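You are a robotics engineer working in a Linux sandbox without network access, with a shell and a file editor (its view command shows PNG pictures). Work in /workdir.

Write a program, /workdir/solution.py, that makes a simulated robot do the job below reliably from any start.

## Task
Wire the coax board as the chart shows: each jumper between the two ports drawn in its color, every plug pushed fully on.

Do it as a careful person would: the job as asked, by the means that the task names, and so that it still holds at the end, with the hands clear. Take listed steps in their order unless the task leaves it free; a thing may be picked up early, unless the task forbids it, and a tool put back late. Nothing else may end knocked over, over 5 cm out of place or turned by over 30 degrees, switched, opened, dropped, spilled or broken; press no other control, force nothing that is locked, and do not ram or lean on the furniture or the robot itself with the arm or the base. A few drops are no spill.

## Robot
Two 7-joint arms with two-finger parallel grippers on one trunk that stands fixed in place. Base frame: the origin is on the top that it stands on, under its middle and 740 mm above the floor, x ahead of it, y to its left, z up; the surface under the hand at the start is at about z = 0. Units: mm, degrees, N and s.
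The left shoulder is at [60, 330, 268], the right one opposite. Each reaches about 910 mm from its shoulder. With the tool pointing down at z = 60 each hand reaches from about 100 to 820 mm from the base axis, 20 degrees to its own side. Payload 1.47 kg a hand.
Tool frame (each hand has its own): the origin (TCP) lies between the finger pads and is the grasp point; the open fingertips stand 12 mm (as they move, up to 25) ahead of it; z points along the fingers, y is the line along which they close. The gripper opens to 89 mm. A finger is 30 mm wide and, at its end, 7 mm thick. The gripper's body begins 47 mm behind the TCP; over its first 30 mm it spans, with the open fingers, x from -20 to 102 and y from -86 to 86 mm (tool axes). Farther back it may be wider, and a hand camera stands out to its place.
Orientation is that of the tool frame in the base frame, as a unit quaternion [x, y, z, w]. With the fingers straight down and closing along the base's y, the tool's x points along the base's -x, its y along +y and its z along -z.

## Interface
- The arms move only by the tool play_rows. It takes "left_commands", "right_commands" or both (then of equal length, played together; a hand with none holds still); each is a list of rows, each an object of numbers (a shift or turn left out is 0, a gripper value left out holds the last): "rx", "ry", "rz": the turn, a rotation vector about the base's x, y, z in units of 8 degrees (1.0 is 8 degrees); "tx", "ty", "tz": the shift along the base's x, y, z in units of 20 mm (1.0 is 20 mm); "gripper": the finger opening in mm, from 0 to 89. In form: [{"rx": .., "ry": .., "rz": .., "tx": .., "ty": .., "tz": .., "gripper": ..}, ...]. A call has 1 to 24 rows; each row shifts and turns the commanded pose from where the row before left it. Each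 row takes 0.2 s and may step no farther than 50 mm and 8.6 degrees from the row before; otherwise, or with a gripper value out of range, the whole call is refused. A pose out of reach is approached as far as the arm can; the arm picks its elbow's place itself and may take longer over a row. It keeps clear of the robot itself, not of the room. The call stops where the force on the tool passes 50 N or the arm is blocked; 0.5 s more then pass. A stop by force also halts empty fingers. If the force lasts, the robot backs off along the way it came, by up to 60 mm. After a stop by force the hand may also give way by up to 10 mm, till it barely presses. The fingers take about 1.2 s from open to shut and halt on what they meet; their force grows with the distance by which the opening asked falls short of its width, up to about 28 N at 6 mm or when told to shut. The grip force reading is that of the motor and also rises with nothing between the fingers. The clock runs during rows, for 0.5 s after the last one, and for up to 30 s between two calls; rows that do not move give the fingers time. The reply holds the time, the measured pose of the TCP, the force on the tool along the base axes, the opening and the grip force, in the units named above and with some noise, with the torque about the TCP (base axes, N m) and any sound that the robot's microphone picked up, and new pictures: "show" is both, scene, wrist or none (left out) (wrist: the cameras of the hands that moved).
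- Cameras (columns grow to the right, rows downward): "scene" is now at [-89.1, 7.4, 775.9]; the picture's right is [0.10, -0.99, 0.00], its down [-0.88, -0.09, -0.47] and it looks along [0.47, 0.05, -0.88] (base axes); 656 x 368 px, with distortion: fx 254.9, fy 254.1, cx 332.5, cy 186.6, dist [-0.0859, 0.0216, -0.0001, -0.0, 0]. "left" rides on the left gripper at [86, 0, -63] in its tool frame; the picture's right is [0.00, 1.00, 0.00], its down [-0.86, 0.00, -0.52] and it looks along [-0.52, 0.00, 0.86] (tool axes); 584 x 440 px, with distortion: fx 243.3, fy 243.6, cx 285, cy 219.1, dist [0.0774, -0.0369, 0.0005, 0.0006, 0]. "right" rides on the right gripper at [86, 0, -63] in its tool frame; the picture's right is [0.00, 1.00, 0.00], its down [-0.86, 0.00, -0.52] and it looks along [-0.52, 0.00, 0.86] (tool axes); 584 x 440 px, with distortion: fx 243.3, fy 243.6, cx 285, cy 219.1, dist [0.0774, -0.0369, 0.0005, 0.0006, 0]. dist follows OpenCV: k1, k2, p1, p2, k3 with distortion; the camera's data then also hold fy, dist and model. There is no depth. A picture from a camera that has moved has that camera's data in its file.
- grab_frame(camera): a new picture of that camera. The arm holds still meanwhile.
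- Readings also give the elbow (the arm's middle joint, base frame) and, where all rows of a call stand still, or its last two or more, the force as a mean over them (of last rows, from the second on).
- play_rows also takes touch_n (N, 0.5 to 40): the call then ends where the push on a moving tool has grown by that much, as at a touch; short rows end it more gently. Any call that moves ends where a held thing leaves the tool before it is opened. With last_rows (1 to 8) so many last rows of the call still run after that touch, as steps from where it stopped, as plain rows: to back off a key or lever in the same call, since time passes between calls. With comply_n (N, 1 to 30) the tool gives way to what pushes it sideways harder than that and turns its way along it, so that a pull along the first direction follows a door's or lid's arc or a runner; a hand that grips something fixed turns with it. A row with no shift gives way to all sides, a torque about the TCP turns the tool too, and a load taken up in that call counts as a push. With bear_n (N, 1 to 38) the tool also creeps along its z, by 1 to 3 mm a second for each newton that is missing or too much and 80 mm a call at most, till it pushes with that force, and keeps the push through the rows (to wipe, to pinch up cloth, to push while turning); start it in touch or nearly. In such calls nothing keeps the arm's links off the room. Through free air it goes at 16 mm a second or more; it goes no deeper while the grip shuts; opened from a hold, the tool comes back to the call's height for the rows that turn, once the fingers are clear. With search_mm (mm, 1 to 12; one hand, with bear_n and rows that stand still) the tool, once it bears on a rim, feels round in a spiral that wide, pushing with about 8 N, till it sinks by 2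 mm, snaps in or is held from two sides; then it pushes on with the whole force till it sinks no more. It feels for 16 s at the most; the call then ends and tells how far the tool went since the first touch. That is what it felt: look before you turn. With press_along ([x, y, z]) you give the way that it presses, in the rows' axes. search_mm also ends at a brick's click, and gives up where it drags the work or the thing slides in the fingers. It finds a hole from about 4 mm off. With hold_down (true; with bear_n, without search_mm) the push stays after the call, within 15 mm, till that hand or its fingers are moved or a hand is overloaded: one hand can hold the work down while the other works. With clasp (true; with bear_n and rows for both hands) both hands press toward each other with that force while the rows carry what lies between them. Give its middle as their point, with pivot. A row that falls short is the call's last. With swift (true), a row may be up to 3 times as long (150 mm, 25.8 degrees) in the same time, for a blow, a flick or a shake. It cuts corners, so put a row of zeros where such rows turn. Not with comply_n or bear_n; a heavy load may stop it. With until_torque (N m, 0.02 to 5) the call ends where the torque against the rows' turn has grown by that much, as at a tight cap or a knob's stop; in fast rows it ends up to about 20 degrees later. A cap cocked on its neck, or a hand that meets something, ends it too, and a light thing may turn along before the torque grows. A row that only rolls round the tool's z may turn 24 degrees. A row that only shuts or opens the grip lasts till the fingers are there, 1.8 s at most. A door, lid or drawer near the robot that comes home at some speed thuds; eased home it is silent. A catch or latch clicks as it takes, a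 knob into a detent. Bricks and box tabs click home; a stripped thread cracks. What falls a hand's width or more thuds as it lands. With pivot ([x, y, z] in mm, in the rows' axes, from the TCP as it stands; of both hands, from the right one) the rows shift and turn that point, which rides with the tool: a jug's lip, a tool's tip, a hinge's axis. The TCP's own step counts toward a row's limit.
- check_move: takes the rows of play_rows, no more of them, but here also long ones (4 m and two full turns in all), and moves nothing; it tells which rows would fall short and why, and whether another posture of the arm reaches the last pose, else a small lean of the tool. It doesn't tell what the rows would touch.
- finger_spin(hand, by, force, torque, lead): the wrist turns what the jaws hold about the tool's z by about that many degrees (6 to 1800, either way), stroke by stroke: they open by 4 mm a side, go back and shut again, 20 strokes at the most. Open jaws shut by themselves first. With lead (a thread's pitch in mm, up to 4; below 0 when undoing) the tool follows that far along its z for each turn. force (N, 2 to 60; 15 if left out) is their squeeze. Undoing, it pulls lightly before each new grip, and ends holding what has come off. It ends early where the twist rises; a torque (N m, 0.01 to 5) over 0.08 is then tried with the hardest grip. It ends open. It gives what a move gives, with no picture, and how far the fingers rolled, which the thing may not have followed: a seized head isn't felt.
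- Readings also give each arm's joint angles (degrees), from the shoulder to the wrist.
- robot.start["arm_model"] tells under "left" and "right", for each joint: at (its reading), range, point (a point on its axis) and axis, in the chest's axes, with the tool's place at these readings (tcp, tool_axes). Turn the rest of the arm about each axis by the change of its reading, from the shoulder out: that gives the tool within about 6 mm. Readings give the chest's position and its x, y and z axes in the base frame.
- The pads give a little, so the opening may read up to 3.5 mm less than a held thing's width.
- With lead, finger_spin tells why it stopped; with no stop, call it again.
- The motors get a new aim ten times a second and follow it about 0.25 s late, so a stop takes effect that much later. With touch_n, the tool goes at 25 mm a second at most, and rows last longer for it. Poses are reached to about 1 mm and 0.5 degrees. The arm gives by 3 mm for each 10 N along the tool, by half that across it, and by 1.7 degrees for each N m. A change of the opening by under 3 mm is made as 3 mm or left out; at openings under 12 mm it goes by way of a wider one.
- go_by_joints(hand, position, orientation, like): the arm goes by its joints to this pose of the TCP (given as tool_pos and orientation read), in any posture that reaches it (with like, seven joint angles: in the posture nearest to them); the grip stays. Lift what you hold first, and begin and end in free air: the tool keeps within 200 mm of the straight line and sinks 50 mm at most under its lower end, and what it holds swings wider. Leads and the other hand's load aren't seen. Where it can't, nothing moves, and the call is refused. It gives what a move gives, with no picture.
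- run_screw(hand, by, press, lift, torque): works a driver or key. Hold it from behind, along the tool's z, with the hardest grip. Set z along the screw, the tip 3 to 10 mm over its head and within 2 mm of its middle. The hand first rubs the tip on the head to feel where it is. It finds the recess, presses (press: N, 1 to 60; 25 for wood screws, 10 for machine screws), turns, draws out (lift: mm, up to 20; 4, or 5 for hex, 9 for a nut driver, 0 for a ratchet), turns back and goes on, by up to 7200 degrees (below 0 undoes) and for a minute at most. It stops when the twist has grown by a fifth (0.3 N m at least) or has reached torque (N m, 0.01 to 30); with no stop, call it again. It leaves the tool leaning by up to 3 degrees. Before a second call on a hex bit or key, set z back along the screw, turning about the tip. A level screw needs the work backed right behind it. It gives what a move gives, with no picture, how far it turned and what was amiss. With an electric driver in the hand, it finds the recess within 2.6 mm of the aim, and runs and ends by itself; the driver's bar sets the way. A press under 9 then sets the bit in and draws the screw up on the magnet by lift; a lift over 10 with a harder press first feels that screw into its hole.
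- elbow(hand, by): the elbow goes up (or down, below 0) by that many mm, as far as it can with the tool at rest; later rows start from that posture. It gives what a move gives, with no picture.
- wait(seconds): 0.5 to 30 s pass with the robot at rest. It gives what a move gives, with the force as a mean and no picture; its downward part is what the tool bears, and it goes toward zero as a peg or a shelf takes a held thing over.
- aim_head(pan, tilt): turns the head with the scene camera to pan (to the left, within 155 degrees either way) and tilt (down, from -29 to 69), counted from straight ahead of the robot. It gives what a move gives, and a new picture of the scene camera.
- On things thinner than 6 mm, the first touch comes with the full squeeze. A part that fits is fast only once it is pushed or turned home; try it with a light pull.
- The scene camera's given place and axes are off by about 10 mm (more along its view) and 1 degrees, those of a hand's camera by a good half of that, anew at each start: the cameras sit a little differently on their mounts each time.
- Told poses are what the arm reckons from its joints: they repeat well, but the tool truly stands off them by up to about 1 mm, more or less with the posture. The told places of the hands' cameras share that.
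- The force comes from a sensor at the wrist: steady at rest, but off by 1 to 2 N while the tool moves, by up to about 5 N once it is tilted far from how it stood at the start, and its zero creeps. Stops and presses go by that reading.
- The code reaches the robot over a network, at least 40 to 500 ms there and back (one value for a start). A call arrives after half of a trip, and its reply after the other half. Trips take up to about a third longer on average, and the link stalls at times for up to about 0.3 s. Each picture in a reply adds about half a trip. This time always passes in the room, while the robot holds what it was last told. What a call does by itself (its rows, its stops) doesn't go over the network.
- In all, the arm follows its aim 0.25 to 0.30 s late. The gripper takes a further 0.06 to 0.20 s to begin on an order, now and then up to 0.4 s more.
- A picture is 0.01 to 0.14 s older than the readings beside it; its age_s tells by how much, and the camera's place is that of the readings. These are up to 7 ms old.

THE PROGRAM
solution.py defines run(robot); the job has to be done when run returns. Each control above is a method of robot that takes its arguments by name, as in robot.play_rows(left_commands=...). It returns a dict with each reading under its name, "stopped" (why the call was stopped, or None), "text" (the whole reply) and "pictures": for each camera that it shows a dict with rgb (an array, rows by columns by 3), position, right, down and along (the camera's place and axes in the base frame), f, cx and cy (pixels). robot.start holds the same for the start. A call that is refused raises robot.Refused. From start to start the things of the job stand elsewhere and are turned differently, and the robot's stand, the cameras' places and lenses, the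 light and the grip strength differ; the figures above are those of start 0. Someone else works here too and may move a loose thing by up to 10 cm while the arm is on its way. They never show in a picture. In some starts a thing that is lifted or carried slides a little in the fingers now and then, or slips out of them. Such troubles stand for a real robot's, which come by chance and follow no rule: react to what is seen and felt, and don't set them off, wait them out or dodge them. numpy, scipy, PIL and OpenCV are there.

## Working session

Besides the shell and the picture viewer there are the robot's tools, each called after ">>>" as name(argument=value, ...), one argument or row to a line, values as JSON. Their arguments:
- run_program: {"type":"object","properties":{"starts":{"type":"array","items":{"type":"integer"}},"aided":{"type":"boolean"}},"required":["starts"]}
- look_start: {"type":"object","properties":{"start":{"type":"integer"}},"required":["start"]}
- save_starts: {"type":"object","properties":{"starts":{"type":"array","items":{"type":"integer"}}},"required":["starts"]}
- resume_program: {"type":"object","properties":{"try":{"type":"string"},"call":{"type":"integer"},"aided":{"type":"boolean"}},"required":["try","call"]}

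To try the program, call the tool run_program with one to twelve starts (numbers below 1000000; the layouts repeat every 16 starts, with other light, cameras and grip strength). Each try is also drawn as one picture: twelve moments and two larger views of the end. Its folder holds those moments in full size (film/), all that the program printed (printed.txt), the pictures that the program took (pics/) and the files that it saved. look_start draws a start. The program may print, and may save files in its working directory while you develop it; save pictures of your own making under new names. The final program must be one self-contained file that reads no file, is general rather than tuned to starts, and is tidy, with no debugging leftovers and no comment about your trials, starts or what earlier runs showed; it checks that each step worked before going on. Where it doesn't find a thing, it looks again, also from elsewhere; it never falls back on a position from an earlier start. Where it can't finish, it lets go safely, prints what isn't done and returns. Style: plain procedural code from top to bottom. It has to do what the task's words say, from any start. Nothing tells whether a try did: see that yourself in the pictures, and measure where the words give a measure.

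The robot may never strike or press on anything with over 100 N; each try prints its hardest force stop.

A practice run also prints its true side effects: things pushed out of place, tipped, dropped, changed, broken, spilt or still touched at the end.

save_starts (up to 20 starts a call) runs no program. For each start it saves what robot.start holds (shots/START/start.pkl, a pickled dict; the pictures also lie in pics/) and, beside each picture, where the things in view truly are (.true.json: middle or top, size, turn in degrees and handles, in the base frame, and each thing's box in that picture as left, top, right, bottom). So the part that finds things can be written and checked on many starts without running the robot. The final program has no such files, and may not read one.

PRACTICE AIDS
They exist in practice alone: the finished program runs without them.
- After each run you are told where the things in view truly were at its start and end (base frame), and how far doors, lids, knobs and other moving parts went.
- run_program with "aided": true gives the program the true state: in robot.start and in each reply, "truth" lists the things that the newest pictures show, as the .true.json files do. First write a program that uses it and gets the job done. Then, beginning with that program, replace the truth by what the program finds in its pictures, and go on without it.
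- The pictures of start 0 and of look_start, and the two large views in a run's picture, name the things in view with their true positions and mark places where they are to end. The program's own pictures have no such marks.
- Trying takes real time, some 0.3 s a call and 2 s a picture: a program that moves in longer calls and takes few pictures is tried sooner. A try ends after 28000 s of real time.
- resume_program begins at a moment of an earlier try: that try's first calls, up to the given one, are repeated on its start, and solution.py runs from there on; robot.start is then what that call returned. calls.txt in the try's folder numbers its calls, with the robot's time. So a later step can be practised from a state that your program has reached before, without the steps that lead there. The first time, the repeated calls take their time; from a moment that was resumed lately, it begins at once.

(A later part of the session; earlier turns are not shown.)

```bash
cd /workdir; cat src/a_head.py src/b_motion.py
```

```text
"""Wires the coax board as its chart shows.

One hand lifts a jumper by a plug, so that the other plug hangs mouth down. The second hand takes
that plug, the first lets go and takes its own end again in the same way. Both hands then carry
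the plugs to their ports and push them on till they snap.

A pose is (x, y, z, yaw, tilt, side) in mm and degrees: yaw is the bearing of the hand camera from
the fingers, tilt leans the wrist toward that bearing, side leans it across.
"""
from types import SimpleNamespace

import cv2
import numpy as np
from scipy.optimize import least_squares
from scipy.spatial.transform import Rotation

HANDS = ('left', 'right')
OTHER = {'left': 'right', 'right': 'left'}
UP = np.array([0., 0., 1.])
CAMERA = np.array([86., 0., -63.])

# The board in its own frame (x toward the chart, y to the left): the tops of the ports, and the
# devices as x range, y range and brightness.
PORT_NAMES = ('splitter 3', 'splitter 2', 'splitter 1', 'splitter IN', 'amplifier OUT', 'amplifier TEST',
              'amplifier IN', 'PORCH', 'OFFICE', 'BED', 'KITCHEN', 'DEN', 'LINE')
PORTS = np.array([(-64, y, 50) for y in (-155, -111, -67, -23, 64.3, 109.3, 154.4)]
                 + [(64.4, y, 50) for y in (-152.7, -105.7, -58.4, -11.4, 35.6, 142)])
DEVICES = ((-101, -33, -178, 0, .6), (-103, -29, 37, 178, 0), (26, 96, -180, 59, 1), (27, 96, 100, 179, .5))
DEVICE_TOP = 37

# The chart leans back and draws the board nearly to scale. Its darker fields, as ranges across and up the sheet.
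CHART_LEAN = 30
CHART_PORTS = np.c_[.5 - .965 * PORTS[:, 1], 159.5 + .82 * PORTS[:, 0]]
CHART_FIELDS = ((-176, -35, 75, 135), (1, 176, 76, 134), (-58, 175, 182, 239), (-174, -97, 182, 239),
                (-190, 190, 277, 297), (-165, 165, 12, 42))

# Colours as (log red/green, log blue/green) in white light.
TINTS = {'orange': (.6, -.56), 'red': (.9, 0), 'blue': (-.39, .54), 'green': (-.53, -.38), 'white': (0, 0)}

# A plug's radius along its axis, from the mouth: metal sleeve, coloured boot, cone, cable.
SLEEVE = 11.5
PROFILE = ((0, 30, 38, 38.1), (7.4, 7.4, 3.5, 2.25))
SEATED_Z = 40
FIRST_PUSH = 28

# For pushing on, a plug is held with the hand tilted so far, and with its mouth at this point of the tool frame.
HOLD_TILT = 38
HOLD_MOUTH = np.array([15.7, 0, 31.5])

bot = SimpleNamespace()


class Trouble(Exception):
    """A step did not work."""


def unit(v):
    v = np.asarray(v, float)
    return v / np.linalg.norm(v, axis=-1, keepdims=True)


def length(v):
    return np.linalg.norm(v, axis=-1)


def bearing(v):
    return np.degrees(np.arctan2(v[1], v[0]))


def toward(degrees):
    return np.array([np.cos(np.radians(degrees)), np.sin(np.radians(degrees)), 0])


def about_z(degrees):
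    return Rotation.from_euler('z', degrees, degrees=True).as_matrix()


def wrap(degrees):
    return (degrees + 180) % 360 - 180


def on_board(points, board=None):
    """Takes points from the board's frame to the base frame."""
    x, y, yaw = bot.board if board is None else board
    return np.asarray(points, float) @ about_z(yaw).T + [x, y, 0]


def in_board(points):
    return (np.asarray(points, float) - [*bot.board[:2], 0]) @ about_z(bot.board[2])


# ---------------------------------------------------------------- the arms and what they may hit

def build_arm(start, hand):
    """The joints of an arm, and balls that cover its links."""
    model = start['arm_model'][hand]
    chest, origin = np.array(start['chest axes']).T, np.array(start['chest position'])
    w = unit(np.array(model['axis']) @ chest.T)
    p = np.array(model['point']) @ chest.T + origin
    cross = np.array([np.cross(np.eye(3), axis) for axis in w])
    upper, fore = unit(p[2] - p[1]), w[4] * np.sign(w[4] @ (p[3] - p[4]))
    aside = w * np.sign(w[0, 2])
    links = [
        [(*p[0, :2], z, r) for z, r in ((0, 66), (55, 57), (105, 57), (155, 57), (210, 58), (265, 60))],
        [(*(p[1] + upper * d + aside[1] * s), r) for d, s, r in ((0, 78, 63), (70, 78, 63), (135, 55, 63), (190, 0, 58))],
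        [(*(p[2] - upper * 25), 56), (*p[3], 58)],
        [(*(p[3] - aside[3] * 70), 56), (*(p[4] + fore * 280 - aside[3] * 45), 60), (*(p[4] + fore * 215), 55)],
        [(*(p[4] + fore * d + aside[5] * s), r) for d, s, r in ((150, 0, 54), (80, -25, 58), (0, -55, 52))],
        [(*(p[4] + aside[5] * 10), 52)]]
    return SimpleNamespace(
        at=np.radians(model['at']), limits=np.radians(model['range']), points=p, axes=w, cross=cross,
        cross2=cross @ cross, links=[np.array(balls) for balls in links], tcp=chest @ model['tcp'] + origin,
        frame=Rotation.from_matrix(chest @ np.array(model['tool_axes']).T).as_matrix())


def hand_balls(width):
    """Balls over the hand in its tool frame; the first eight are its fingers."""
    tip, y = 25.5 - 13.5 * (width / 89) ** 2, width / 2
    half = [(-11, y + 4, tip - 5, 5), (11, y + 4, tip - 5, 5), (-8, y + 7, tip - 21, 9), (8, y + 7, tip - 21, 9),
            (0, y + 13, -22, 17), (0, y + 22, -45, 18), (5, 16, -68, 31), (3, 16, -100, 35), (92, 10, -81, 21)]
    middle = [(0, 0, -135, 43), (0, 0, -175, 43), (0, 0, -212, 45), (0, 0, -250, 49), (-40, 0, -100, 28),
              (62, 0, -106, 14)]
    return np.array([(x, s * y, z, r) for x, y, z, r in half for s in (-1, 1)] + middle, float)


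def forward(arm, q):
    """For many postures at once: the tool's place and axes, the joints' points and axes, the links' frames."""
    frame, shift = np.broadcast_to(np.eye(3), (len(q), 3, 3)), np.zeros((len(q), 3))
    points, axes, links = [], [], []
    for j, angle in enumerate((q - arm.at).T[..., None, None]):
        points.append(frame @ arm.points[j] + shift)
        axes.append(frame @ arm.axes[j])
        frame = frame @ (np.eye(3) + np.sin(angle) * arm.cross[j] + (1 - np.cos(angle)) * arm.cross2[j])
        shift = points[j] - frame @ arm.points[j]
        links.append((frame, shift))
    return frame @ arm.tcp + shift, frame @ arm.frame, np.stack(points, 1), np.stack(axes, 1), links


def body_balls(hand, q, width):
    """Centres and radii of the balls of a hand and then of its arm, for many postures."""
    arm, own = bot.arms[hand], hand_balls(width)
    tcp, frame, _, _, links = forward(arm, q)
    parts = [(own, (frame, tcp)), *zip(arm.links, links)]
    centres = [balls[:, :3] @ axes.transpose(0, 2, 1) + shift[:, None] for balls, (axes, shift) in parts]
    return np.concatenate(centres, 1), np.concatenate([balls[:, 3] for balls, _ in parts])


def axes_of(poses):
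    poses = np.asarray(poses, float)
    turns = Rotation.from_euler('ZYX', poses[..., 3:].reshape(-1, 3), degrees=True).as_matrix()
    return turns.reshape(*poses.shape[:-1], 3, 3) * [1, -1, -1]


def pose_from(place, axes):
    return np.r_[place, Rotation.from_matrix(axes * [1, -1, -1]).as_euler('ZYX', degrees=True)]


def pose_of(hand):
    return pose_from(bot.now[hand + '_tool_pos'], Rotation.from_quat(bot.now[hand + '_orientation']).as_matrix())


def joints_of(hand):
    return np.radians(bot.now[hand + '_joint angles'])


def pose_with(point, place, angles):
    """The pose with these angles that puts a point of the tool frame at a place."""
    return np.r_[place - axes_of([0, 0, 0, *angles]) @ point, angles]


def shifted(pose, by):
    return np.r_[pose[:3] + by, pose[3:]]


def backed(pose, by):
    return shifted(pose, -by * axes_of(pose)[:, 2])


def follow(hand, paths):
    """The postures that the arm takes along each path, and how far it misses the path."""
    arm = bot.arms[hand]
    q, postures, miss = np.tile(joints_of(hand), (len(paths), 1)), [], np.zeros(len(paths))
    for poses, wanted in zip(paths.swapaxes(0, 1), axes_of(paths).swapaxes(0, 1)):
        for _ in range(3):
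            tcp, frame, points, axes, _ = forward(arm, q)
            turn = np.cross(frame, wanted, axis=1).sum(2) / 2
            error = np.c_[(poses[:, :3] - tcp) / 300, turn]
            jacobian = np.concatenate([np.cross(axes, tcp[:, None] - points) / 300, axes], 2)
            normal = jacobian.transpose(0, 2, 1) @ jacobian + 2e-3 * np.eye(6)
            q = q + np.clip((jacobian @ np.linalg.solve(normal, error[..., None]))[..., 0], -.4, .4)
        miss = np.maximum(miss, 300 * length(error))
        postures.append(q)
    return np.stack(postures, 1), miss


def room():
    """What stands on the table: boxes as (middle, axes, half sizes), and balls."""
    head = np.array(bot.head)
    balls = [(0, 0, 25, 55), (0, 0, 80, 52), (52, 0, 92, 33), (-45, 0, 92, 38), (*head, 90)]
    balls += [(*(head * [k, k, 1] * [1, 1, k] + [15, 0, 0]), 42) for k in np.arange(.17, .95, .07)]
    boxes = []
    if bot.board is not None:
        axes = about_z(bot.board[2])
        boxes += [(on_board([0, 0, 0]), axes, (125, 200, 14)), (on_board([600, 0, 0]), axes, (200, 2000, 2000))]
        boxes += [(on_board([(x0 + x1) / 2, (y0 + y1) / 2, 0]), axes, ((x1 - x0) / 2, (y1 - y0) / 2, DEVICE_TOP))
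                  for x0, x1, y0, y1, _ in DEVICES]
        balls += [(*top[:2], 43, 7) for top in on_board(PORTS)]
        balls += [(*top[:2], z, 9) for top in on_board(PORTS[sorted(bot.seated)]) for z in (55, 68, 82)]
    if bot.chart is not None:
        foot, axes = chart_frame(bot.chart)
        boxes.append((foot + axes @ [0, 150, -70], axes, (215, 162, 75)))
    elif bot.board is not None:
        boxes.append((on_board([400, 0, 0]), about_z(bot.board[2]), (240, 500, 275)))
    else:
        boxes.append((np.array([750, 150, 0]), np.eye(3), (600, 700, 275)))
    return boxes, np.array(balls + bot.loose, float)


def ball_gaps(centres, radii, others, other_radii):
    """For each ball, the gap to the nearest of the others."""
    a, b = centres.astype(np.float32), others.astype(np.float32)
    square = (a * a).sum(-1)[..., None] + (b * b).sum(-1)[..., None, :] - 2 * a @ b.swapaxes(-1, -2)
    return (np.sqrt(square.clip(0)) - other_radii.astype(np.float32)).min(-1) - radii


def room_gaps(centres, radii):
    boxes, balls = room()
    gaps = ball_gaps(centres, radii, balls[:, :3], balls[:, 3])
    for middle, axes, half in boxes:
        beyond = np.abs((centres - middle) @ axes) - half
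        gaps = np.minimum(gaps, length(beyond.clip(0)) + beyond.max(-1).clip(None, 0) - radii)
    return gaps


def body_gaps(hand, postures, width):
    """The free room round each ball of a moving hand and arm."""
    centres, radii = body_balls(hand, postures[hand], width)
    count = len(hand_balls(width))
    gaps = room_gaps(centres, radii)
    gaps[:, 8:] = np.minimum(gaps[:, 8:], centres[:, 8:, 2] - radii[8:])
    others, other_radii = body_balls(OTHER[hand], postures[OTHER[hand]], bot.now[OTHER[hand] + '_width'])
    gaps = np.minimum(gaps, ball_gaps(centres, radii, others, other_radii) - 6)
    trunk, far = slice(count, count + 10), np.r_[:count, -3:0]
    gaps[:, far] = np.minimum(gaps[:, far], ball_gaps(centres[:, far], radii[far], centres[:, trunk], radii[trunk]))
    gaps[:, count:count + 6] = 99
    return gaps


def spread(corners, counts):
    """Poses along the straight stretches between corners, so many on each."""
    stretches = [corners[..., k, None, :] + np.linspace(0, 1, n + 1)[1:, None] * np.diff(corners, axis=-2)[..., k, None, :]
                 for k, n in enumerate(counts)]
    return np.concatenate(stretches, -2)


def steps_in(corners, mm, degrees):
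    """How many steps of at most that size each stretch needs."""
    change = np.diff(corners, axis=-2)
    return np.maximum(length(change[..., :3]) / mm, length(change[..., 3:]) / degrees)


def plan(options, costs=0, width=None, hanging=None, free=()):
    """The best of some options. Where none works, the free poses on their ways are varied."""
    costs, picks, varied = np.broadcast_to(costs, len(options)), np.arange(len(options)), options
    for scale in (.5, 1, 1, 1.5, 2, 2) * bool(free):
        try:
            index, corners = best_option(varied, costs[picks], width, hanging)
            return picks[index], corners
        except Trouble:
            picks = bot.random.integers(len(options), size=200)
            varied = [vary(options[pick], free, scale) for pick in picks]
    index, corners = best_option(varied, costs[picks], width, hanging)
    return picks[index], corners


def vary(option, free, scale):
    """An option with some poses shifted, alike for both hands, and turned a little."""
    shift, varied = scale * bot.random.uniform((-70, -70, 0), (70, 70, 40), (len(free), 3)), {}
    for hand, poses in option.items():
        varied[hand] = np.array(poses, float)
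        varied[hand][list(free)] += np.c_[shift, scale * bot.random.uniform(-1, 1, (len(free), 3)) * [35, 15, 8]]
    return varied


def best_option(options, costs, width, hanging):
    """Picks the best of some options, each a list of poses for one hand or for both.

    Every option is tried with the wrist wound either way. Returns the option's index and, for each
    hand, its poses from the present one on. hanging is the stretch of poses in which a cable dangles.
    """
    hands = list(options[0])
    index, corners = np.arange(len(options)), {}
    for hand in hands:
        now, poses = pose_of(hand), np.array([option[hand] for option in options], float)[index]
        poses = np.concatenate([np.tile(now, (len(poses), 1, 1)), poses], 1)
        poses[..., 3] = np.unwrap(poses[..., 3], period=360)
        first = (np.abs(poses[..., 3] - now[3]) > 15).argmax(1)
        turn = poses[np.arange(len(poses)), first, 3] - now[3]
        other_way = poses.copy()
        other_way[..., 3] -= 360 * np.sign(turn)[:, None] * (np.arange(poses.shape[1]) >= first[:, None])
        poses, source = np.concatenate([poses, other_way[first > 0]]), np.r_[:len(poses), np.flatnonzero(first > 0)]
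        keep = ends_in_range(hand, poses)
        corners = {**{h: c[source[keep]] for h, c in corners.items()}, hand: poses[keep]}
        index = index[source[keep]]
    if not len(index):
        raise Trouble('the wrist cannot turn that way')
    counts = np.ceil(np.max([steps_in(c, 45, 15) for c in corners.values()], (0, 1)) + .01).astype(int)
    cost, postures = costs[index] + 4 * bot.attempt * bot.random.random(len(index)), {}
    for hand in hands:
        q, miss = follow(hand, spread(corners[hand], counts))
        limits, begin = bot.arms[hand].limits, joints_of(hand)
        spare = np.degrees(np.minimum(q - limits[:, 0], limits[:, 1] - q))
        needed = np.minimum(12, np.degrees(np.minimum(begin - limits[:, 0], limits[:, 1] - begin)) - 3)
        cost += np.where((miss > 4) | (spare < needed).any((1, 2)), np.inf, 0)
        cost += 3 * np.exp(-spare.min(1).clip(0) / 15).sum(1) + .06 * np.abs(np.diff(q, axis=1)).sum((1, 2))
        cost += .15 * (q[:, -1, [2, 4]] ** 2).sum(1) + 3 * np.exp(-q[..., 5].min(1).clip(-.4) / .25)
        cost += 4 * (np.abs(q[..., 2]).max(1) / 1.5) ** 4
        postures[hand] = q
    trial = np.argsort(cost)[:min(np.isfinite(cost).sum(), 150)]
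    if not len(trial):
        raise Trouble('the place is out of reach')
    cost, still = cost[trial], {hand: joints_of(hand)[None] for hand in HANDS}
    moving = {**still, **{hand: q[trial].reshape(-1, 7) for hand, q in postures.items()}}
    for hand in hands:
        opening = width or bot.now[hand + '_width']
        gaps = body_gaps(hand, moving, opening).reshape(len(trial), counts.sum(), -1)
        at_start = body_gaps(hand, still, opening)[0]
        cost += np.where((gaps < np.minimum(at_start - 4, 0)).any((1, 2)), np.inf, 0)
        cost += np.exp(-gaps.min(1).clip(0) / 12).sum(1) + 3 * np.exp(-gaps.clip(0) / 25).sum(2).mean(1) / 10
        if hanging:
            ends = np.r_[0, counts.cumsum()]
            tcp = spread(corners[hand][trial], counts)[:, ends[hanging[0]]:ends[hanging[1]], None, :3]
            cable = tcp - np.outer([90, 160, 230, 300], UP)
            other, radii = body_balls(OTHER[hand], still[OTHER[hand]], 89)
            free = np.minimum(room_gaps(cable, 0), ball_gaps(cable, 0, other[0], radii))
            cost += 6 * np.exp(-free.min((1, 2)).clip(0) / 40)
    if not np.isfinite(cost.min()):
        raise Trouble('there is no clear way')
    best = trial[cost.argmin()]
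    return index[best], {hand: corners[hand][best] for hand in hands}


def ends_in_range(hand, corners):
    """Leaves out ways that would plainly wind the last joint past its stop."""
    arm = bot.arms[hand]
    offset = spread(corners, [4] * (corners.shape[1] - 1))[..., :2] - arm.points[0, :2]
    swing = np.degrees(np.unwrap(np.arctan2(offset[..., 1], offset[..., 0])))[:, 3::4]
    swing -= bearing(corners[0, 0, :2] - arm.points[0, :2])
    sense = np.sign(arm.axes[6] @ arm.frame[:, 2])
    last = bot.now[hand + '_joint angles'][6] + sense * (swing - (corners[:, 1:, 3] - corners[:, :1, 3]))
    return (np.abs(last) < 235).all(1)


def play(rows, **settings):
    bot.now = bot.robot.play_rows(**{hand + '_commands': r for hand, r in rows.items()}, **settings)
    return bot.now


def rows_through(hand, poses):
    poses = np.vstack([pose_of(hand), poses])
    axes = axes_of(poses)
    turns = Rotation.from_matrix(axes[1:] @ axes[:-1].transpose(0, 2, 1)).as_rotvec(degrees=True)
    values = np.c_[np.diff(poses[:, :3], axis=0) / 20, turns / 8]
    return [dict(zip(('tx', 'ty', 'tz', 'rx', 'ry', 'rz'), row)) for row in values.tolist()]


def travel(corners, speed=45, width=None):
    """Leads the hands along their poses, in eased stages, and checks that they get there."""
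    effort = np.r_[0, np.max([steps_in(c, speed, 7.5) for c in corners.values()], 0).cumsum()]
    effort += np.arange(len(effort)) * 1e-6
    stages = np.linspace(0, effort[-1], int(effort[-1] / 15) + 2)
    for begin, end in zip(stages, stages[1:]):
        count = int((end - begin) * np.pi / 2) + 1 + (end - begin < 14)
        marks = begin + (end - begin) * (1 - np.cos(np.linspace(0, np.pi, count + 1)[1:])) / 2
        rows, goals = {}, {}
        for hand, c in corners.items():
            poses = np.column_stack([np.interp(np.r_[begin, marks], effort, column) for column in c.T])
            behind = pose_of(hand) - poses[0]
            behind[3:] = wrap(behind[3:])
            poses += np.linspace(1, 0, len(poses))[:, None] * behind
            rows[hand], goals[hand] = rows_through(hand, poses[1:]), poses[-1]
            if width and begin == 0:
                rows[hand][0]['gripper'] = width
        if play(rows)['stopped']:
            raise Trouble('the arm was stopped: ' + str(bot.now['stopped']))
        for hand, goal in goals.items():
            off = pose_of(hand) - goal
            if length(off[:3]) > 12 or length(wrap(off[3:])) > 5:
                raise Trouble('the ' + hand + ' hand fell short')


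def move(hand, *poses, speed=25, width=None):
    """A short straight move whose way is known to be clear."""
    corners = np.vstack([pose_of(hand), *poses])
    corners[:, 3] = np.unwrap(corners[:, 3], period=360)
    travel({hand: corners}, speed, width)


def round_base(hand, places, height, radius):
    """Three places at one height that lead from over one place round the arm's base to over another."""
    base = bot.arms[hand].points[0] * [1, 1, 0]
    first, last = (place[:3] * [1, 1, 0] - base for place in places)
    return [base + unit(way) * np.clip(length(way), radius, 800 - .75 * height) + height * UP for way in (first, (first + last) / 2, last)]


def ways_to(hand, pose):
    """Four corners each of a direct way to a pose and of two that rise and swing out first."""
    now = pose_of(hand)
    ways = [[now, now, now, pose]]
    for height, radius in ((max(now[2], pose[2]) + 40, 0), (max(now[2], pose[2], 400), 330)):
        first, middle, last = round_base(hand, (now, pose), height, radius)
        ways.append([np.r_[first, now[3], now[4] * (radius == 0), 0], np.r_[middle, now[3], 0, 0],
                     np.r_[last, pose[3], pose[4] * (radius == 0), 0], pose])
    return ways


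def raise_elbow(hand):
    """Takes out the sideways swing that the elbow gathers on its ways, if the hand is in free air."""
    arm, now, q = bot.arms[hand], pose_of(hand), joints_of(hand)
    if abs(q[2]) < .3 or now[2] < 200:
        return

    def errors(joints):
        tcp, frame = forward(arm, joints[None])[:2]
        return np.r_[(tcp[0] - now[:3]) / 300, (frame[0] - axes_of(now)).ravel(), joints[2] / 10]

    guess = np.r_[wrap(np.degrees(q[0] + q[2])) * np.pi / 180, q[1] * np.cos(q[2]), 0, q[3], 0, q[5:]]
    low, high = arm.limits[:, 0] + .15, arm.limits[:, 1] - .15
    upright = least_squares(errors, guess.clip(low + .01, high - .01), bounds=(low, high), max_nfev=30).x
    still = {name: joints_of(name)[None] for name in HANDS}
    gaps = body_gaps(hand, {**still, hand: np.linspace(q, upright, 12)}, bot.now[hand + '_width'])
    if (gaps >= np.minimum(gaps[0] - 4, 15)).all():
        try:
            bot.now = bot.robot.go_by_joints(hand=hand, position=list(bot.now[hand + '_tool_pos']), like=np.degrees(upright).tolist(),
                                             orientation=list(bot.now[hand + '_orientation']))
            note('elbow', hand, np.degrees(q).round(), np.degrees(upright - joints_of(hand)).round())
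        except bot.robot.Refused:
            bot.now = bot.robot.elbow(hand=hand, by=200)


def reach(hand, options, costs=0, width=None, speed=45):
    """Takes a hand to the first pose of the best option; its other poses are only checked."""
    raise_elbow(hand)
    ways = [{hand: way + list(option[1:])} for option in options for way in ways_to(hand, option[0])]
    index, corners = plan(ways, np.repeat(np.broadcast_to(costs, len(options)), 3), width, free=(0, 1, 2))
    travel({hand: corners[hand][:5]}, speed, width)
    return index // 3


def grip(hand, width):
    return play({hand: [{'gripper': width}]})[hand + '_width']
```

```bash
cd /workdir; cat src/c_see.py src/d_plug.py src/f_survey.py
```

```text
# ---------------------------------------------------------------- pictures

def view_of(picture, fix=np.zeros(6)):
    """A picture with its camera's place and axes, corrected by a shift and a turn on the mount."""
    u, _, v = np.linalg.svd(np.column_stack([picture['right'], picture['down'], picture['along']]))
    return SimpleNamespace(picture=picture, rgb=picture['rgb'], f=picture['f'], place=picture['position'] + u @ v @ fix[:3],
                           axes=u @ v @ Rotation.from_rotvec(fix[3:]).as_matrix())


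def look(hand):
    view = view_of(bot.robot.grab_frame(camera=hand)['pictures'][hand], bot.fix[hand])
    view.white = bot.white[hand]
    return view


def project(view, points):
    seen, lens = (np.asarray(points, float) - view.place) @ view.axes, view.picture
    x, y = (seen[..., k] / np.maximum(seen[..., 2], 1e-3) for k in (0, 1))
    k1, k2, p1, p2, k3 = lens['dist']
    s = np.minimum(x * x + y * y, 3)
    gain = 1 + s * (k1 + s * (k2 + s * k3))
    return np.stack([lens['f'] * (x * gain + 2 * p1 * x * y + p2 * (s + 2 * x * x)) + lens['cx'],
                     lens['fy'] * (y * gain + p1 * (s + 2 * y * y) + 2 * p2 * x * y) + lens['cy']], -1)


def rays(view, pixels):
    lens = view.picture
    matrix = np.array([[lens['f'], 0, lens['cx']], [0, lens['fy'], lens['cy']], [0, 0, 1.]])
    flat = cv2.undistortPoints(np.reshape(pixels, (-1, 1, 2)).astype(float), matrix, np.array(lens['dist'], float))
    return unit(np.c_[flat[:, 0], np.ones(len(flat))] @ view.axes.T)


def sample(view, image, points, how=cv2.INTER_LINEAR):
    """The image's values at a grid of points in the room; not a number outside the picture."""
    pixels = project(view, points).clip(-9, 9999).astype(np.float32)
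    return cv2.remap(image, pixels[..., 0], pixels[..., 1], how, borderValue=(np.nan,) * 4)


def grid(origin, down, across, rows, columns):
    return origin + np.arange(rows)[:, None, None] * np.asarray(down) + np.arange(columns)[:, None] * np.asarray(across)


def blurred(image, sigma):
    return cv2.GaussianBlur(np.asarray(image, np.float32), (0, 0), sigma)


def peak(scores):
    return np.unravel_index(scores.argmax(), scores.shape)


def view_pose(target, distance, yaw, tilt, above=8):
    """The pose from which the hand camera shows a target so many degrees above the picture's middle."""
    angle = np.radians(31 - above)
    return pose_with(CAMERA + distance * np.array([-np.sin(angle), 0, np.cos(angle)]), target, (yaw, tilt, 0))


def look_at(hand, target, distances, yaws, tilts, above=8, width=89):
    """Takes a picture of a place from the handiest of these distances and angles."""
    options = [[view_pose(target, d, yaw, tilt, above)] for d in distances for yaw in yaws for tilt in tilts]
    costs = [.01 * abs(d - distances[0]) + .03 * abs(tilt - tilts[0]) for d in distances for _ in yaws for tilt in tilts]
    reach(hand, options, costs, width)
    return look(hand)


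# ---------------------------------------------------------------- the board and the chart

def match_board(view):
    """How well and where the pattern of the four devices shows in a picture."""
    x, y = np.meshgrid(np.arange(-116, 117, 4), np.arange(-196, 197, 4), indexing='ij')
    neutral, bright = np.zeros((2, *x.shape), np.float32)
    for x0, x1, y0, y1, brightness in DEVICES:
        inside = (x > x0) & (x < x1) & (y > y0) & (y < y1)
        neutral[inside], bright[inside] = 1, brightness - .55
    logs = np.log(blurred(view.rgb, 1) + 8)
    features, best = np.dstack([logs[..., 2] - logs[..., 0], logs.mean(2)]), (-9, None)
    for yaw in np.arange(-75, 76, 2.5):
        axes = about_z(yaw)
        corner = [350, 150, DEVICE_TOP] - axes @ [500, 600, 0]
        top = sample(view, features, grid(corner, 4 * axes[:, 0], 4 * axes[:, 1], 250, 300))
        shown = np.isfinite(top[..., :1])
        top = np.where(shown, top, np.median(features[::8, ::8], (0, 1)))
        score = (cv2.matchTemplate(top[..., 0], neutral, cv2.TM_CCOEFF_NORMED)
                 + cv2.matchTemplate(top[..., 1], bright, cv2.TM_CCOEFF_NORMED) / 2)
        score[cv2.matchTemplate(shown.astype(np.float32), np.ones_like(bright), cv2.TM_CCORR) < .7 * bright.size] = -1
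        i, j = peak(score)
        if score[i, j] > best[0]:
            best = score[i, j], np.r_[(corner + axes @ [4 * i + 116, 4 * j + 196, 0])[:2], yaw]
    return best


def port_pixel(view, top, search):
    """The pixel of the dark dot on a bare port that is within so many mm of where it is expected."""
    step, sight = .25, top - view.place
    if sight[2] > -.45 * length(sight) or length(sight) > 300:
        return None
    n = int((search + 8) / step)
    area = grid(top - [n * step, n * step, 0], (step, 0, 0), (0, step, 0), 2 * n + 1, 2 * n + 1)
    patch = sample(view, view.rgb.astype(np.float32), area, cv2.INTER_CUBIC).clip(0)
    if not np.isfinite(patch).all():
        return None
    near = grid(np.array([-8, -8]), (step, 0), (0, step), 65, 65)
    foot = 9 * sight[:2] / sight[2]
    along = (near @ foot / (foot @ foot + 1e-9)).clip(0, 1)
    blur = .7 * length(sight) / view.f / step
    brass = blurred((length(near - along[..., None] * foot) < 4.75) & (length(near) > 3.4), blur)
    score = cv2.matchTemplate(np.log((patch[..., 0] + 8) / (patch[..., 2] + 8)), brass, cv2.TM_CCOEFF_NORMED)
    i, j = peak(score)
    light, middle = patch[..., 0] + patch[..., 1], np.s_[i + 26:i + 39, j + 26:j + 39]
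    dot = (blurred(light, 1.3 * blur + 2) - blurred(light, 2))[middle] / light[middle].mean()
    a, b = peak(dot)
    if score[i, j] < .55 or dot[a, b] < .006 or {a, b} & {0, 12}:
        return None
    fine = [(low - high) / (2 * (low - 2 * mid + high)) for low, mid, high in (dot[a - 1:a + 2, b], dot[a, b - 1:b + 2])]
    return project(view, area[i + 26 + a, j + 26 + b] + step * np.r_[fine, 0])


def fit_camera(pictures, guess):
    """The board's place and the camera's offset on its mount, from the ports in some pictures."""
    def errors(values):
        views = [view_of(picture, values[3:]) for picture in pictures]
        tops = on_board(PORTS, values[:3])
        return np.array([project(views[k], tops[port]) - pixel for k, port, pixel in dots]).reshape(-1, 2)

    for search in (16, 5, 3):
        dots = [(k, port, port_pixel(view_of(picture, guess[3:]), top, search))
                for k, picture in enumerate(pictures) for port, top in enumerate(on_board(PORTS, guess[:3]))]
        dots = [dot for dot in dots if dot[2] is not None]
        guess = least_squares(lambda values: np.r_[errors(values).ravel(), values[3:6] / 30, values[6:] / .04], guess,
                              loss='soft_l1', f_scale=.5, x_scale='jac', max_nfev=40).x
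    agreeing = [dot[0] for dot, error in zip(dots, length(errors(guess))) if error < .8]
    return guess, np.bincount(np.array(agreeing, int), minlength=len(pictures))


def white_of(views):
    """The tint that the white top of the room outlets has in a camera."""
    top = on_board(grid(np.array([32, -170, DEVICE_TOP]), (4, 0, 0), (0, 4, 0), 15, 55))
    seen = np.concatenate([sample(view, view.rgb.astype(np.float32), top).reshape(-1, 3) for view in views])
    return np.median(tint_of(seen[seen.sum(1) > np.nanmedian(seen.sum(1))]), 0)


def chart_frame(chart):
    """The middle of the sheet's lower edge, and its axes: to the right, up, and out of its face."""
    lean = np.radians(CHART_LEAN)
    sheet = np.array([[0, np.sin(lean), -np.cos(lean)], [-1, 0, 0], [0, np.cos(lean), np.sin(lean)]])
    return np.array([*chart[:2], 0]), about_z(chart[2]) @ sheet


def sheet_picture(view, chart, image, step, half_width=210):
    """The chart seen from straight ahead; its rows run upward from its lower edge."""
    foot, axes = chart_frame(chart)
    return sample(view, image, grid(foot - half_width * axes[:, 0], step * axes[:, 1], step * axes[:, 0],
                                    int(304 / step) + 1, int(2 * half_width / step) + 1))


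def match_chart(view):
    """How well and where the chart's fields show in a picture."""
    grey = np.log(blurred(view.rgb.mean(2), 1) + 8)
    up, across = np.meshgrid(np.arange(0, 305, 4), np.arange(-200, 201, 4), indexing='ij')
    pattern = np.ones(up.shape, np.float32)
    for left, right, low, high in CHART_FIELDS:
        pattern -= np.clip(np.minimum.reduce([across - left, right - across, up - low, high - up]) / 4 + .5, 0, 1)
    pattern = pattern - blurred(pattern, 8)

    def tried(middle, yaw, half_width):
        sheet = sheet_picture(view, (*middle[:2], yaw), grey, 4, half_width)
        shown = np.nan_to_num(sheet) > np.percentile(np.nan_to_num(sheet), 85) - 1.3
        sheet = np.where(shown, sheet, 0)
        detail = blurred(sheet, 1) / (blurred(shown, 1) + 1e-3) - blurred(sheet, 8) / (blurred(shown, 8) + 1e-3)
        score = cv2.matchTemplate(np.where(shown, detail.clip(-.15, .15), 0), pattern, cv2.TM_CCOEFF_NORMED)[0]
        return score.max(), *(middle[:2] - about_z(yaw)[:2, 1] * (4 * score.argmax() + 200 - half_width)), yaw

    best = max(tried(on_board([ahead, 0, 0]), bot.board[2] + turn, 520)
               for ahead in range(120, 360, 10) for turn in range(-28, 29, 4))
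    for _ in range(2):
        best = max(tried(best[1:3] + about_z(best[3])[:2, :2] @ [ahead, aside], best[3] + turn, 212)
                   for ahead in range(-6, 7, 2) for aside in (0, 2) for turn in (-2, -1, 0, 1, 2))
    return best[0], np.array(best[1:])


def tint_of(rgb):
    logs = np.log(np.asarray(rgb, np.float32) + 4)
    return np.stack([logs[..., 0] - logs[..., 1], logs[..., 2] - logs[..., 1]], -1)


def read_chart(view, chart):
    """The two ports of each colour, or None where the reading makes no sense."""
    sheet = np.log(np.nan_to_num(sheet_picture(view, chart, view.rgb.astype(np.float32), 1)) + 4)
    distance = length(grid(np.array([-15, -15]), (1, 0), (0, 1), 31, 31))
    dot, ring = distance < 6, (distance > 11) & (distance < 15)
    contrast = length(cv2.filter2D(sheet, -1, dot / dot.sum() - ring / ring.sum()))
    layouts = [np.round((CHART_PORTS - [0, 160]) * scale + [210 + across, 160 + up]).astype(int)
               for scale in np.arange(.94, 1.07, .01) for across in range(-9, 10) for up in range(-7, 8)]
    marked = {}
    for port, (across, up) in enumerate(max(layouts, key=lambda layout: contrast[layout[:, 1], layout[:, 0]].sum())):
        patch = sheet[up - 15:up + 16, across - 15:across + 16]
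        change = np.median(patch[distance < 4.5], 0) - np.median(patch[ring], 0)
        tint = change[[0, 2]] - change[1]
        if length(tint) > .25:
            colour = max((name for name in TINTS if name != 'white'), key=lambda name: unit(TINTS[name]) @ tint)
            marked.setdefault(colour, []).append(port)
        elif change.mean() > .1:
            marked.setdefault('white', []).append(port)
    return marked if len(marked) == len(TINTS) and all(len(ports) == 2 for ports in marked.values()) else None


# ---------------------------------------------------------------- plugs

def likeness(view, colour):
    """How much each pixel looks like a jumper of that colour, from 0 to 1."""
    rgb = blurred(view.rgb, .6)
    tint, light = tint_of(rgb) - view.white, rgb.mean(2)
    if colour == 'white':
        wood = length(tint - (.17, -.25)) < .12
        usual = np.median(light[wood]) if wood.any() else np.median(light)
        neutral = ((.27 - length(tint)) / .12).clip(0, 1) * ((light / usual - .4) / .25).clip(0, 1)
        brightest = cv2.dilate(blurred(light * neutral, 1.5), np.ones((15, 15)))
        like = neutral * ((light / (brightest + 1) - .55) / .25).clip(0, 1)
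    else:
        tint, wanted = tint - (.08, -.12), np.subtract(TINTS[colour], (.08, -.12))
        turn = np.abs(wrap(np.degrees(np.arctan2(tint[..., 1], tint[..., 0])) - bearing(wanted)))
        least, fan = {'orange': (.3, 27), 'red': (.2, 29)}.get(colour, (.15, 50))
        like = (((length(tint) - least) / (.75 * length(wanted) - least)).clip(0, 1) * ((fan - turn) / 10).clip(0, 1)
                * (rgb.max(2) / 25).clip(0, 1))
    return like.astype(np.float32)


def blobs(view, like, distance):
    """The lines of sight to patches that have the size of a plug's boot at that distance."""
    size = 4.5 * view.f / distance
    response = blurred(like, size) - blurred(like, 2.5 * size)
    tops = (response == cv2.dilate(response, np.ones((2 * int(size) + 3,) * 2))) & (response > .16)
    pixels = np.argwhere(tops)[np.argsort(-response[tops])][:40, ::-1]
    return rays(view, pixels) if len(pixels) else np.zeros((0, 3))


def plug_match(view, like, mouths, axes):
    """How well plugs with these mouths and axes (from mouth to cable) fit the picture."""
    groups = ([(s, w) for s in (14.5, 18, 23, 28) for w in (-5, 0, 5)] + [(32, -3), (32, 3), (35, 0)],
              [(s, 0) for s in (40, 43, 46, 49, 52)],
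              [(s, w) for s in (13, 18, 23, 28) for w in (-10.5, 10.5)] + [(35, -8), (35, 8)],
              [(s, w) for s in (41, 43, 47, 52) for w in (-5.5, 5.5)],
              [(s, w) for s in (-3, 3, 7) for w in (-5.5, 5.5)])
    across = unit(np.cross(axes, mouths - view.place))
    boot, cable, beside, behind, ahead = (
        np.nan_to_num(sample(view, like, mouths[:, None] + s * axes[:, None] + w * across[:, None])).mean(1)
        for s, w in (np.array(group, float).T[..., None] for group in groups))
    return .7 * boot + .3 * cable - .7 * beside - .6 * behind - .35 * ahead


def outline(view, plug):
    """Points on a plug's outline as a camera sees it, with their outward normals and weights."""
    sight = unit(view.place - plug.mouth - 20 * plug.axis)
    facing = unit(sight - sight @ plug.axis * plug.axis)
    across = np.cross(plug.axis, facing)
    s = np.tile(np.r_[13.5:29:1.5, 32:37:1.5, 41:49:1.5], 2)[:, None]
    side = np.repeat([-1, 1], len(s) // 2)[:, None]
    slope = np.where((s > 30) & (s < 38), -.49, 0)
    lift = (slope * (plug.axis @ sight) / (facing @ sight)).clip(-.9, .9)
    outward = side * np.sqrt(1 - lift ** 2) * across + lift * facing
    angle = np.radians(np.arange(40, 141, 12.5))[:, None]
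    rim = np.cos(angle) * across + np.sin(angle) * facing
    rim_normal = np.cross(np.cross(plug.axis, rim), sight)
    points = plug.mouth + np.r_[s * plug.axis + np.interp(s, *PROFILE) * outward, SLEEVE * plug.axis + 7.4 * rim]
    normals = np.r_[outward - slope * plug.axis, -rim_normal * np.sign(rim_normal @ plug.axis)[:, None]]
    lines = unit(points - view.place)
    return points, unit(normals - lines * (normals * lines).sum(1)[:, None]), np.r_[np.where(s[:, 0] > 38, .5, 1), np.ones(len(rim))]


def edges(view, like, points, normals, search):
    """How far out along each normal the plug's edge is, and how plainly it shows."""
    steps = np.arange(-search - .5, search + .6, .25)
    line = points[:, None] + steps[:, None] * normals[:, None]
    inside = np.nan_to_num(sample(view, like, line, cv2.INTER_CUBIC))
    plain = (inside[:, :len(steps) // 2].max(1) - inside[:, len(steps) // 2:].min(1)).clip(0, 1)
    if search < 2:
        rgb = np.nan_to_num(sample(view, view.rgb.astype(np.float32), line, cv2.INTER_CUBIC))
        inside = (rgb * (rgb[:, :3].mean(1) - rgb[:, -3:].mean(1))[:, None]).sum(2)
    fall = (inside[:, :-4] - inside[:, 4:]).clip(0)
    fall = (fall - .7 * fall.max(1, keepdims=True)).clip(0) + 1e-9
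    return fall @ steps[2:-2] / fall.sum(1), plain


def fit_plug(views, likes, guess, holds=(), searches=(3.5, 2.5, 1.75, 1.75, 1.75)):
    """Moves a plug till its outline lies on the edges in the pictures.

    holds are (direction, place along the axis, weight): the plug is to stay there as guessed.
    """
    plug = SimpleNamespace(mouth=guess.mouth, axis=guess.axis)
    for search in searches:
        rows, offsets, weights = [], [], []
        for k, (view, like) in enumerate(zip(views, likes)):
            points, normals, weight = outline(view, plug)
            offset, plain = edges(view, like, points, normals, search)
            fatter = np.outer(np.ones(len(points)), np.arange(len(views)) == k)
            rows.append(np.c_[normals, np.cross(points - plug.mouth, normals), fatter])
            offsets.append(offset)
            weights.append(weight * plain)
        rows, offsets, weights = map(np.concatenate, (rows, offsets, weights))
        prior, wanted = list(np.diag([.01] * 3 + [.3] * 3 + [.7] * len(views))), [0] * (6 + len(views))
        for direction, s, weight in holds:
            prior.append(weight * np.r_[direction, np.cross(s * plug.axis, direction), np.zeros(len(views))])
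            wanted.append(weight * (guess.mouth + s * guess.axis - plug.mouth - s * plug.axis) @ direction)
        errors = offsets
        for spread_mm in (2, .8, .4, .3):
            trust = weights / np.hypot(1, errors / spread_mm)
            change = np.linalg.lstsq(np.r_[rows * trust[:, None], prior], np.r_[offsets * trust, wanted], rcond=None)[0]
            errors = offsets - rows @ change
        plug.mouth, plug.axis = plug.mouth + change[:3], unit(plug.axis + np.cross(change[3:6], plug.axis))
    plug.middle = plug.mouth + 19 * plug.axis
    plug.fit = np.mean((weights > .15) & (np.abs(errors) < .6))
    plug.match = min(plug_match(view, like, plug.mouth[None], plug.axis[None])[0] for view, like in zip(views, likes))
    return plug


def best_guess(views, likes, middle, axes):
    """The plug, among these axes, that best explains a blob."""
    mouths = (middle - np.arange(12, 29, 2)[:, None, None] * axes).reshape(-1, 3)
    axes = np.tile(axes, (9, 1))
    match = np.mean([plug_match(view, like, mouths, axes) for view, like in zip(views, likes)], 0)
    return SimpleNamespace(mouth=mouths[match.argmax()], axis=axes[match.argmax()], match=match.max())


def plainest(plugs):
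    """The plugs that fit well, the plainest first, and each only once."""
    kept = []
    for plug in sorted(plugs, key=lambda plug: -plug.match - plug.fit):
        if plug.match > .35 and plug.fit > .6 and all(length(plug.middle - other.middle) > 12 for other in kept):
            kept.append(plug)
    return kept


def behind_chart(view, place):
    foot, axes = chart_frame(bot.chart)
    eye, point = (view.place - foot) @ axes, (place - foot) @ axes
    across, up, _ = eye + (point - eye) * eye[2] / (eye[2] - point[2])
    return eye[2] * point[2] < 0 and abs(across) < 215 and -5 < up < 315


def lying_plugs(view, colour):
    """The plugs of a colour that one picture shows, taken to lie on the table; the plainest first."""
    like, found = likeness(view, colour), []
    flat = np.array([about_z(yaw)[0] for yaw in range(0, 360, 10)])
    for line in blobs(view, like, view.place[2] * 1.15):
        middle = view.place + line * (7.4 - view.place[2]) / min(line[2], -1e-3)
        if line[2] > -.45 or behind_chart(view, middle):
            continue
        guess = best_guess([view], [like], middle, flat)
        if guess.match > .25:
            found.append(fit_plug([view], [like], guess, holds=((UP, 0, 9), (UP, 30, 9))))
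    return plainest(found)


def plugs_in(views, colour, near, within):
    """The plugs of a colour that two or more pictures show about a place; the plainest first."""
    likes, found = [likeness(view, colour) for view in views], []
    first, second = (blobs(views[k], likes[k], length(near - views[k].place)) for k in (0, -1))
    k = np.arange(300) + .5
    axes = np.c_[np.sin(np.arccos(1 - k / 150))[:, None] * np.c_[np.cos(2.4 * k), np.sin(2.4 * k)], 1 - k / 150]
    for a in first:
        for b in second:
            s, t = np.linalg.lstsq(np.c_[a, -b], views[-1].place - views[0].place, rcond=None)[0]
            ends = views[0].place + s * a, views[-1].place + t * b
            if min(s, t) > 60 and length(ends[0] - ends[1]) < 7 and length(ends[0] - near) < within:
                guess = best_guess(views, likes, (ends[0] + ends[1]) / 2, axes)
                if guess.match > .25:
                    found.append(fit_plug(views, likes, guess))
    return plainest(found)


def cable_above(views, likes, plug):
    """Points along the cable that rises from a hanging plug; beyond the pictures it is taken to straighten."""
    points, way = [plug.mouth + 42 * plug.axis], plug.axis
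    for _ in range(14):
        ahead = points[-1] + 12 * way
        area = grid(ahead - [8, 8, 0], (.5, 0, 0), (0, .5, 0), 33, 33)
        score = blurred(np.nan_to_num(np.prod([sample(view, like, area) for view, like in zip(views, likes)], 0)), 3)
        best = peak(score * (1 - length(area - ahead) / 25))
        way = unit(unit(area[best] - points[-1]) + .5 * way) if score[best] > .1 else unit(way + .25 * UP)
        points.append(area[best] if score[best] > .1 else ahead)
    return np.array(points)


# ---------------------------------------------------------------- getting to know the room

def park(hand):
    """Takes a hand out of the way, high up on its own side."""
    base = bot.arms[hand].points[0] * [1, 1, 0]
    headings = (60, 75, 45) if hand == 'left' else (-20, -45, 20)
    places = [base + about_z(heading) @ [330, 0, 420] for heading in headings]
    if length(pose_of(hand)[:3] - places).min() > 15:
        reach(hand, [[np.r_[place, bearing(place - base) + turn, 0, 0]] for place in places for turn in (-100, -50, 0, 50, 100)],
              np.repeat([0, 0, 15], 5))
    raise_elbow(hand)


def withdraw(hand):
    """Opens a hand and, if it is low, draws it back from whatever is between its fingers."""
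    bot.held[hand] = None
    if bot.now[hand + '_width'] < 25:
        grip(hand, 28)
    now = pose_of(hand)
    if now[2] < 140:
        options = [{hand: [backed(now, back), shifted(backed(now, back), rise * UP)]}
                   for back, rise in ((70, 50), (40, 80), (15, 100))]
        travel(plan(options, (0, 2, 4))[1], 20)


def find_board():
    """Places the board to within a few mm, from a picture that a hand takes from over it."""
    score, rough = max((match_board(view_of(p)) for p in bot.now['pictures'].values()), key=lambda match: match[0])
    for hand in HANDS:
        move(hand, np.r_[pose_of(hand)[:2], 420, pose_of(hand)[3:]], speed=45)
    park('left')
    for target in ([rough[:2]] if score > .6 else []) + [(350, 150), (300, 300), (350, 0)]:
        for distance in (400, 480):
            try:
                score, board = match_board(look_at('right', np.r_[target, 30], (distance,), range(0, 360, 20), (-20, -5)))
            except Trouble:
                continue
            note('board', score, rough, board); tag('board')
            if score > .85:
                bot.board = board
                return
    raise Trouble('the board is not to be seen')


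def find_chart():
    """Places the chart and returns what it shows."""
    for distance, turn, tilt in ((350, 0, 25), (290, 0, 30), (330, 25, 15), (330, -25, 15), (430, 0, 10)):
        foot, axes = chart_frame(np.r_[on_board([200, 0, 0])[:2], bot.board[2]] if bot.chart is None else bot.chart)
        yaws = bearing(axes[:, 2]) + turn + np.array([0, -12, 12])
        try:
            view = look_at('right', foot + 170 * axes[:, 1], (distance,), yaws, (tilt, tilt - 15))
        except Trouble:
            continue
        score, chart = match_chart(view)
        if score > .45:
            bot.chart, bot.chart_view = chart, view
            wiring = read_chart(view, chart)
            if wiring:
                return wiring
    raise Trouble('the chart cannot be read')


def calibrate(hand):
    """Finds how a hand's camera sits on its mount, and where this hand has the ports."""
    pictures, yaws = [], []
    for count, (aside, distance, tilt) in enumerate(((100, 180, -5), (0, 175, 15), (-100, 175, 5), (-80, 160, -20),
                                                     (90, 150, -20), (-100, 150, -10), (0, 200, 0))):
        free = [yaw for yaw in range(0, 360, 15) if all(abs(wrap(yaw - used)) > 75 for used in yaws[-2:])]
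        try:
            view = look_at(hand, on_board([0, aside, 50]), (distance, distance + 30), free, (tilt, tilt + 15))
        except Trouble:
            continue
        pictures.append(view.picture)
        yaws.append(pose_of(hand)[3])
        if len(pictures) >= 3:
            values, agreeing = fit_camera(pictures, np.r_[bot.board, np.zeros(6)])
            if (agreeing >= 4).sum() >= 3:
                bot.board, bot.boards[hand], bot.fix[hand] = values[:3], values[:3], values[3:]
                bot.white[hand] = white_of([view_of(picture, values[3:]) for picture in pictures])
                return
    raise Trouble('the ports are not to be seen')
```

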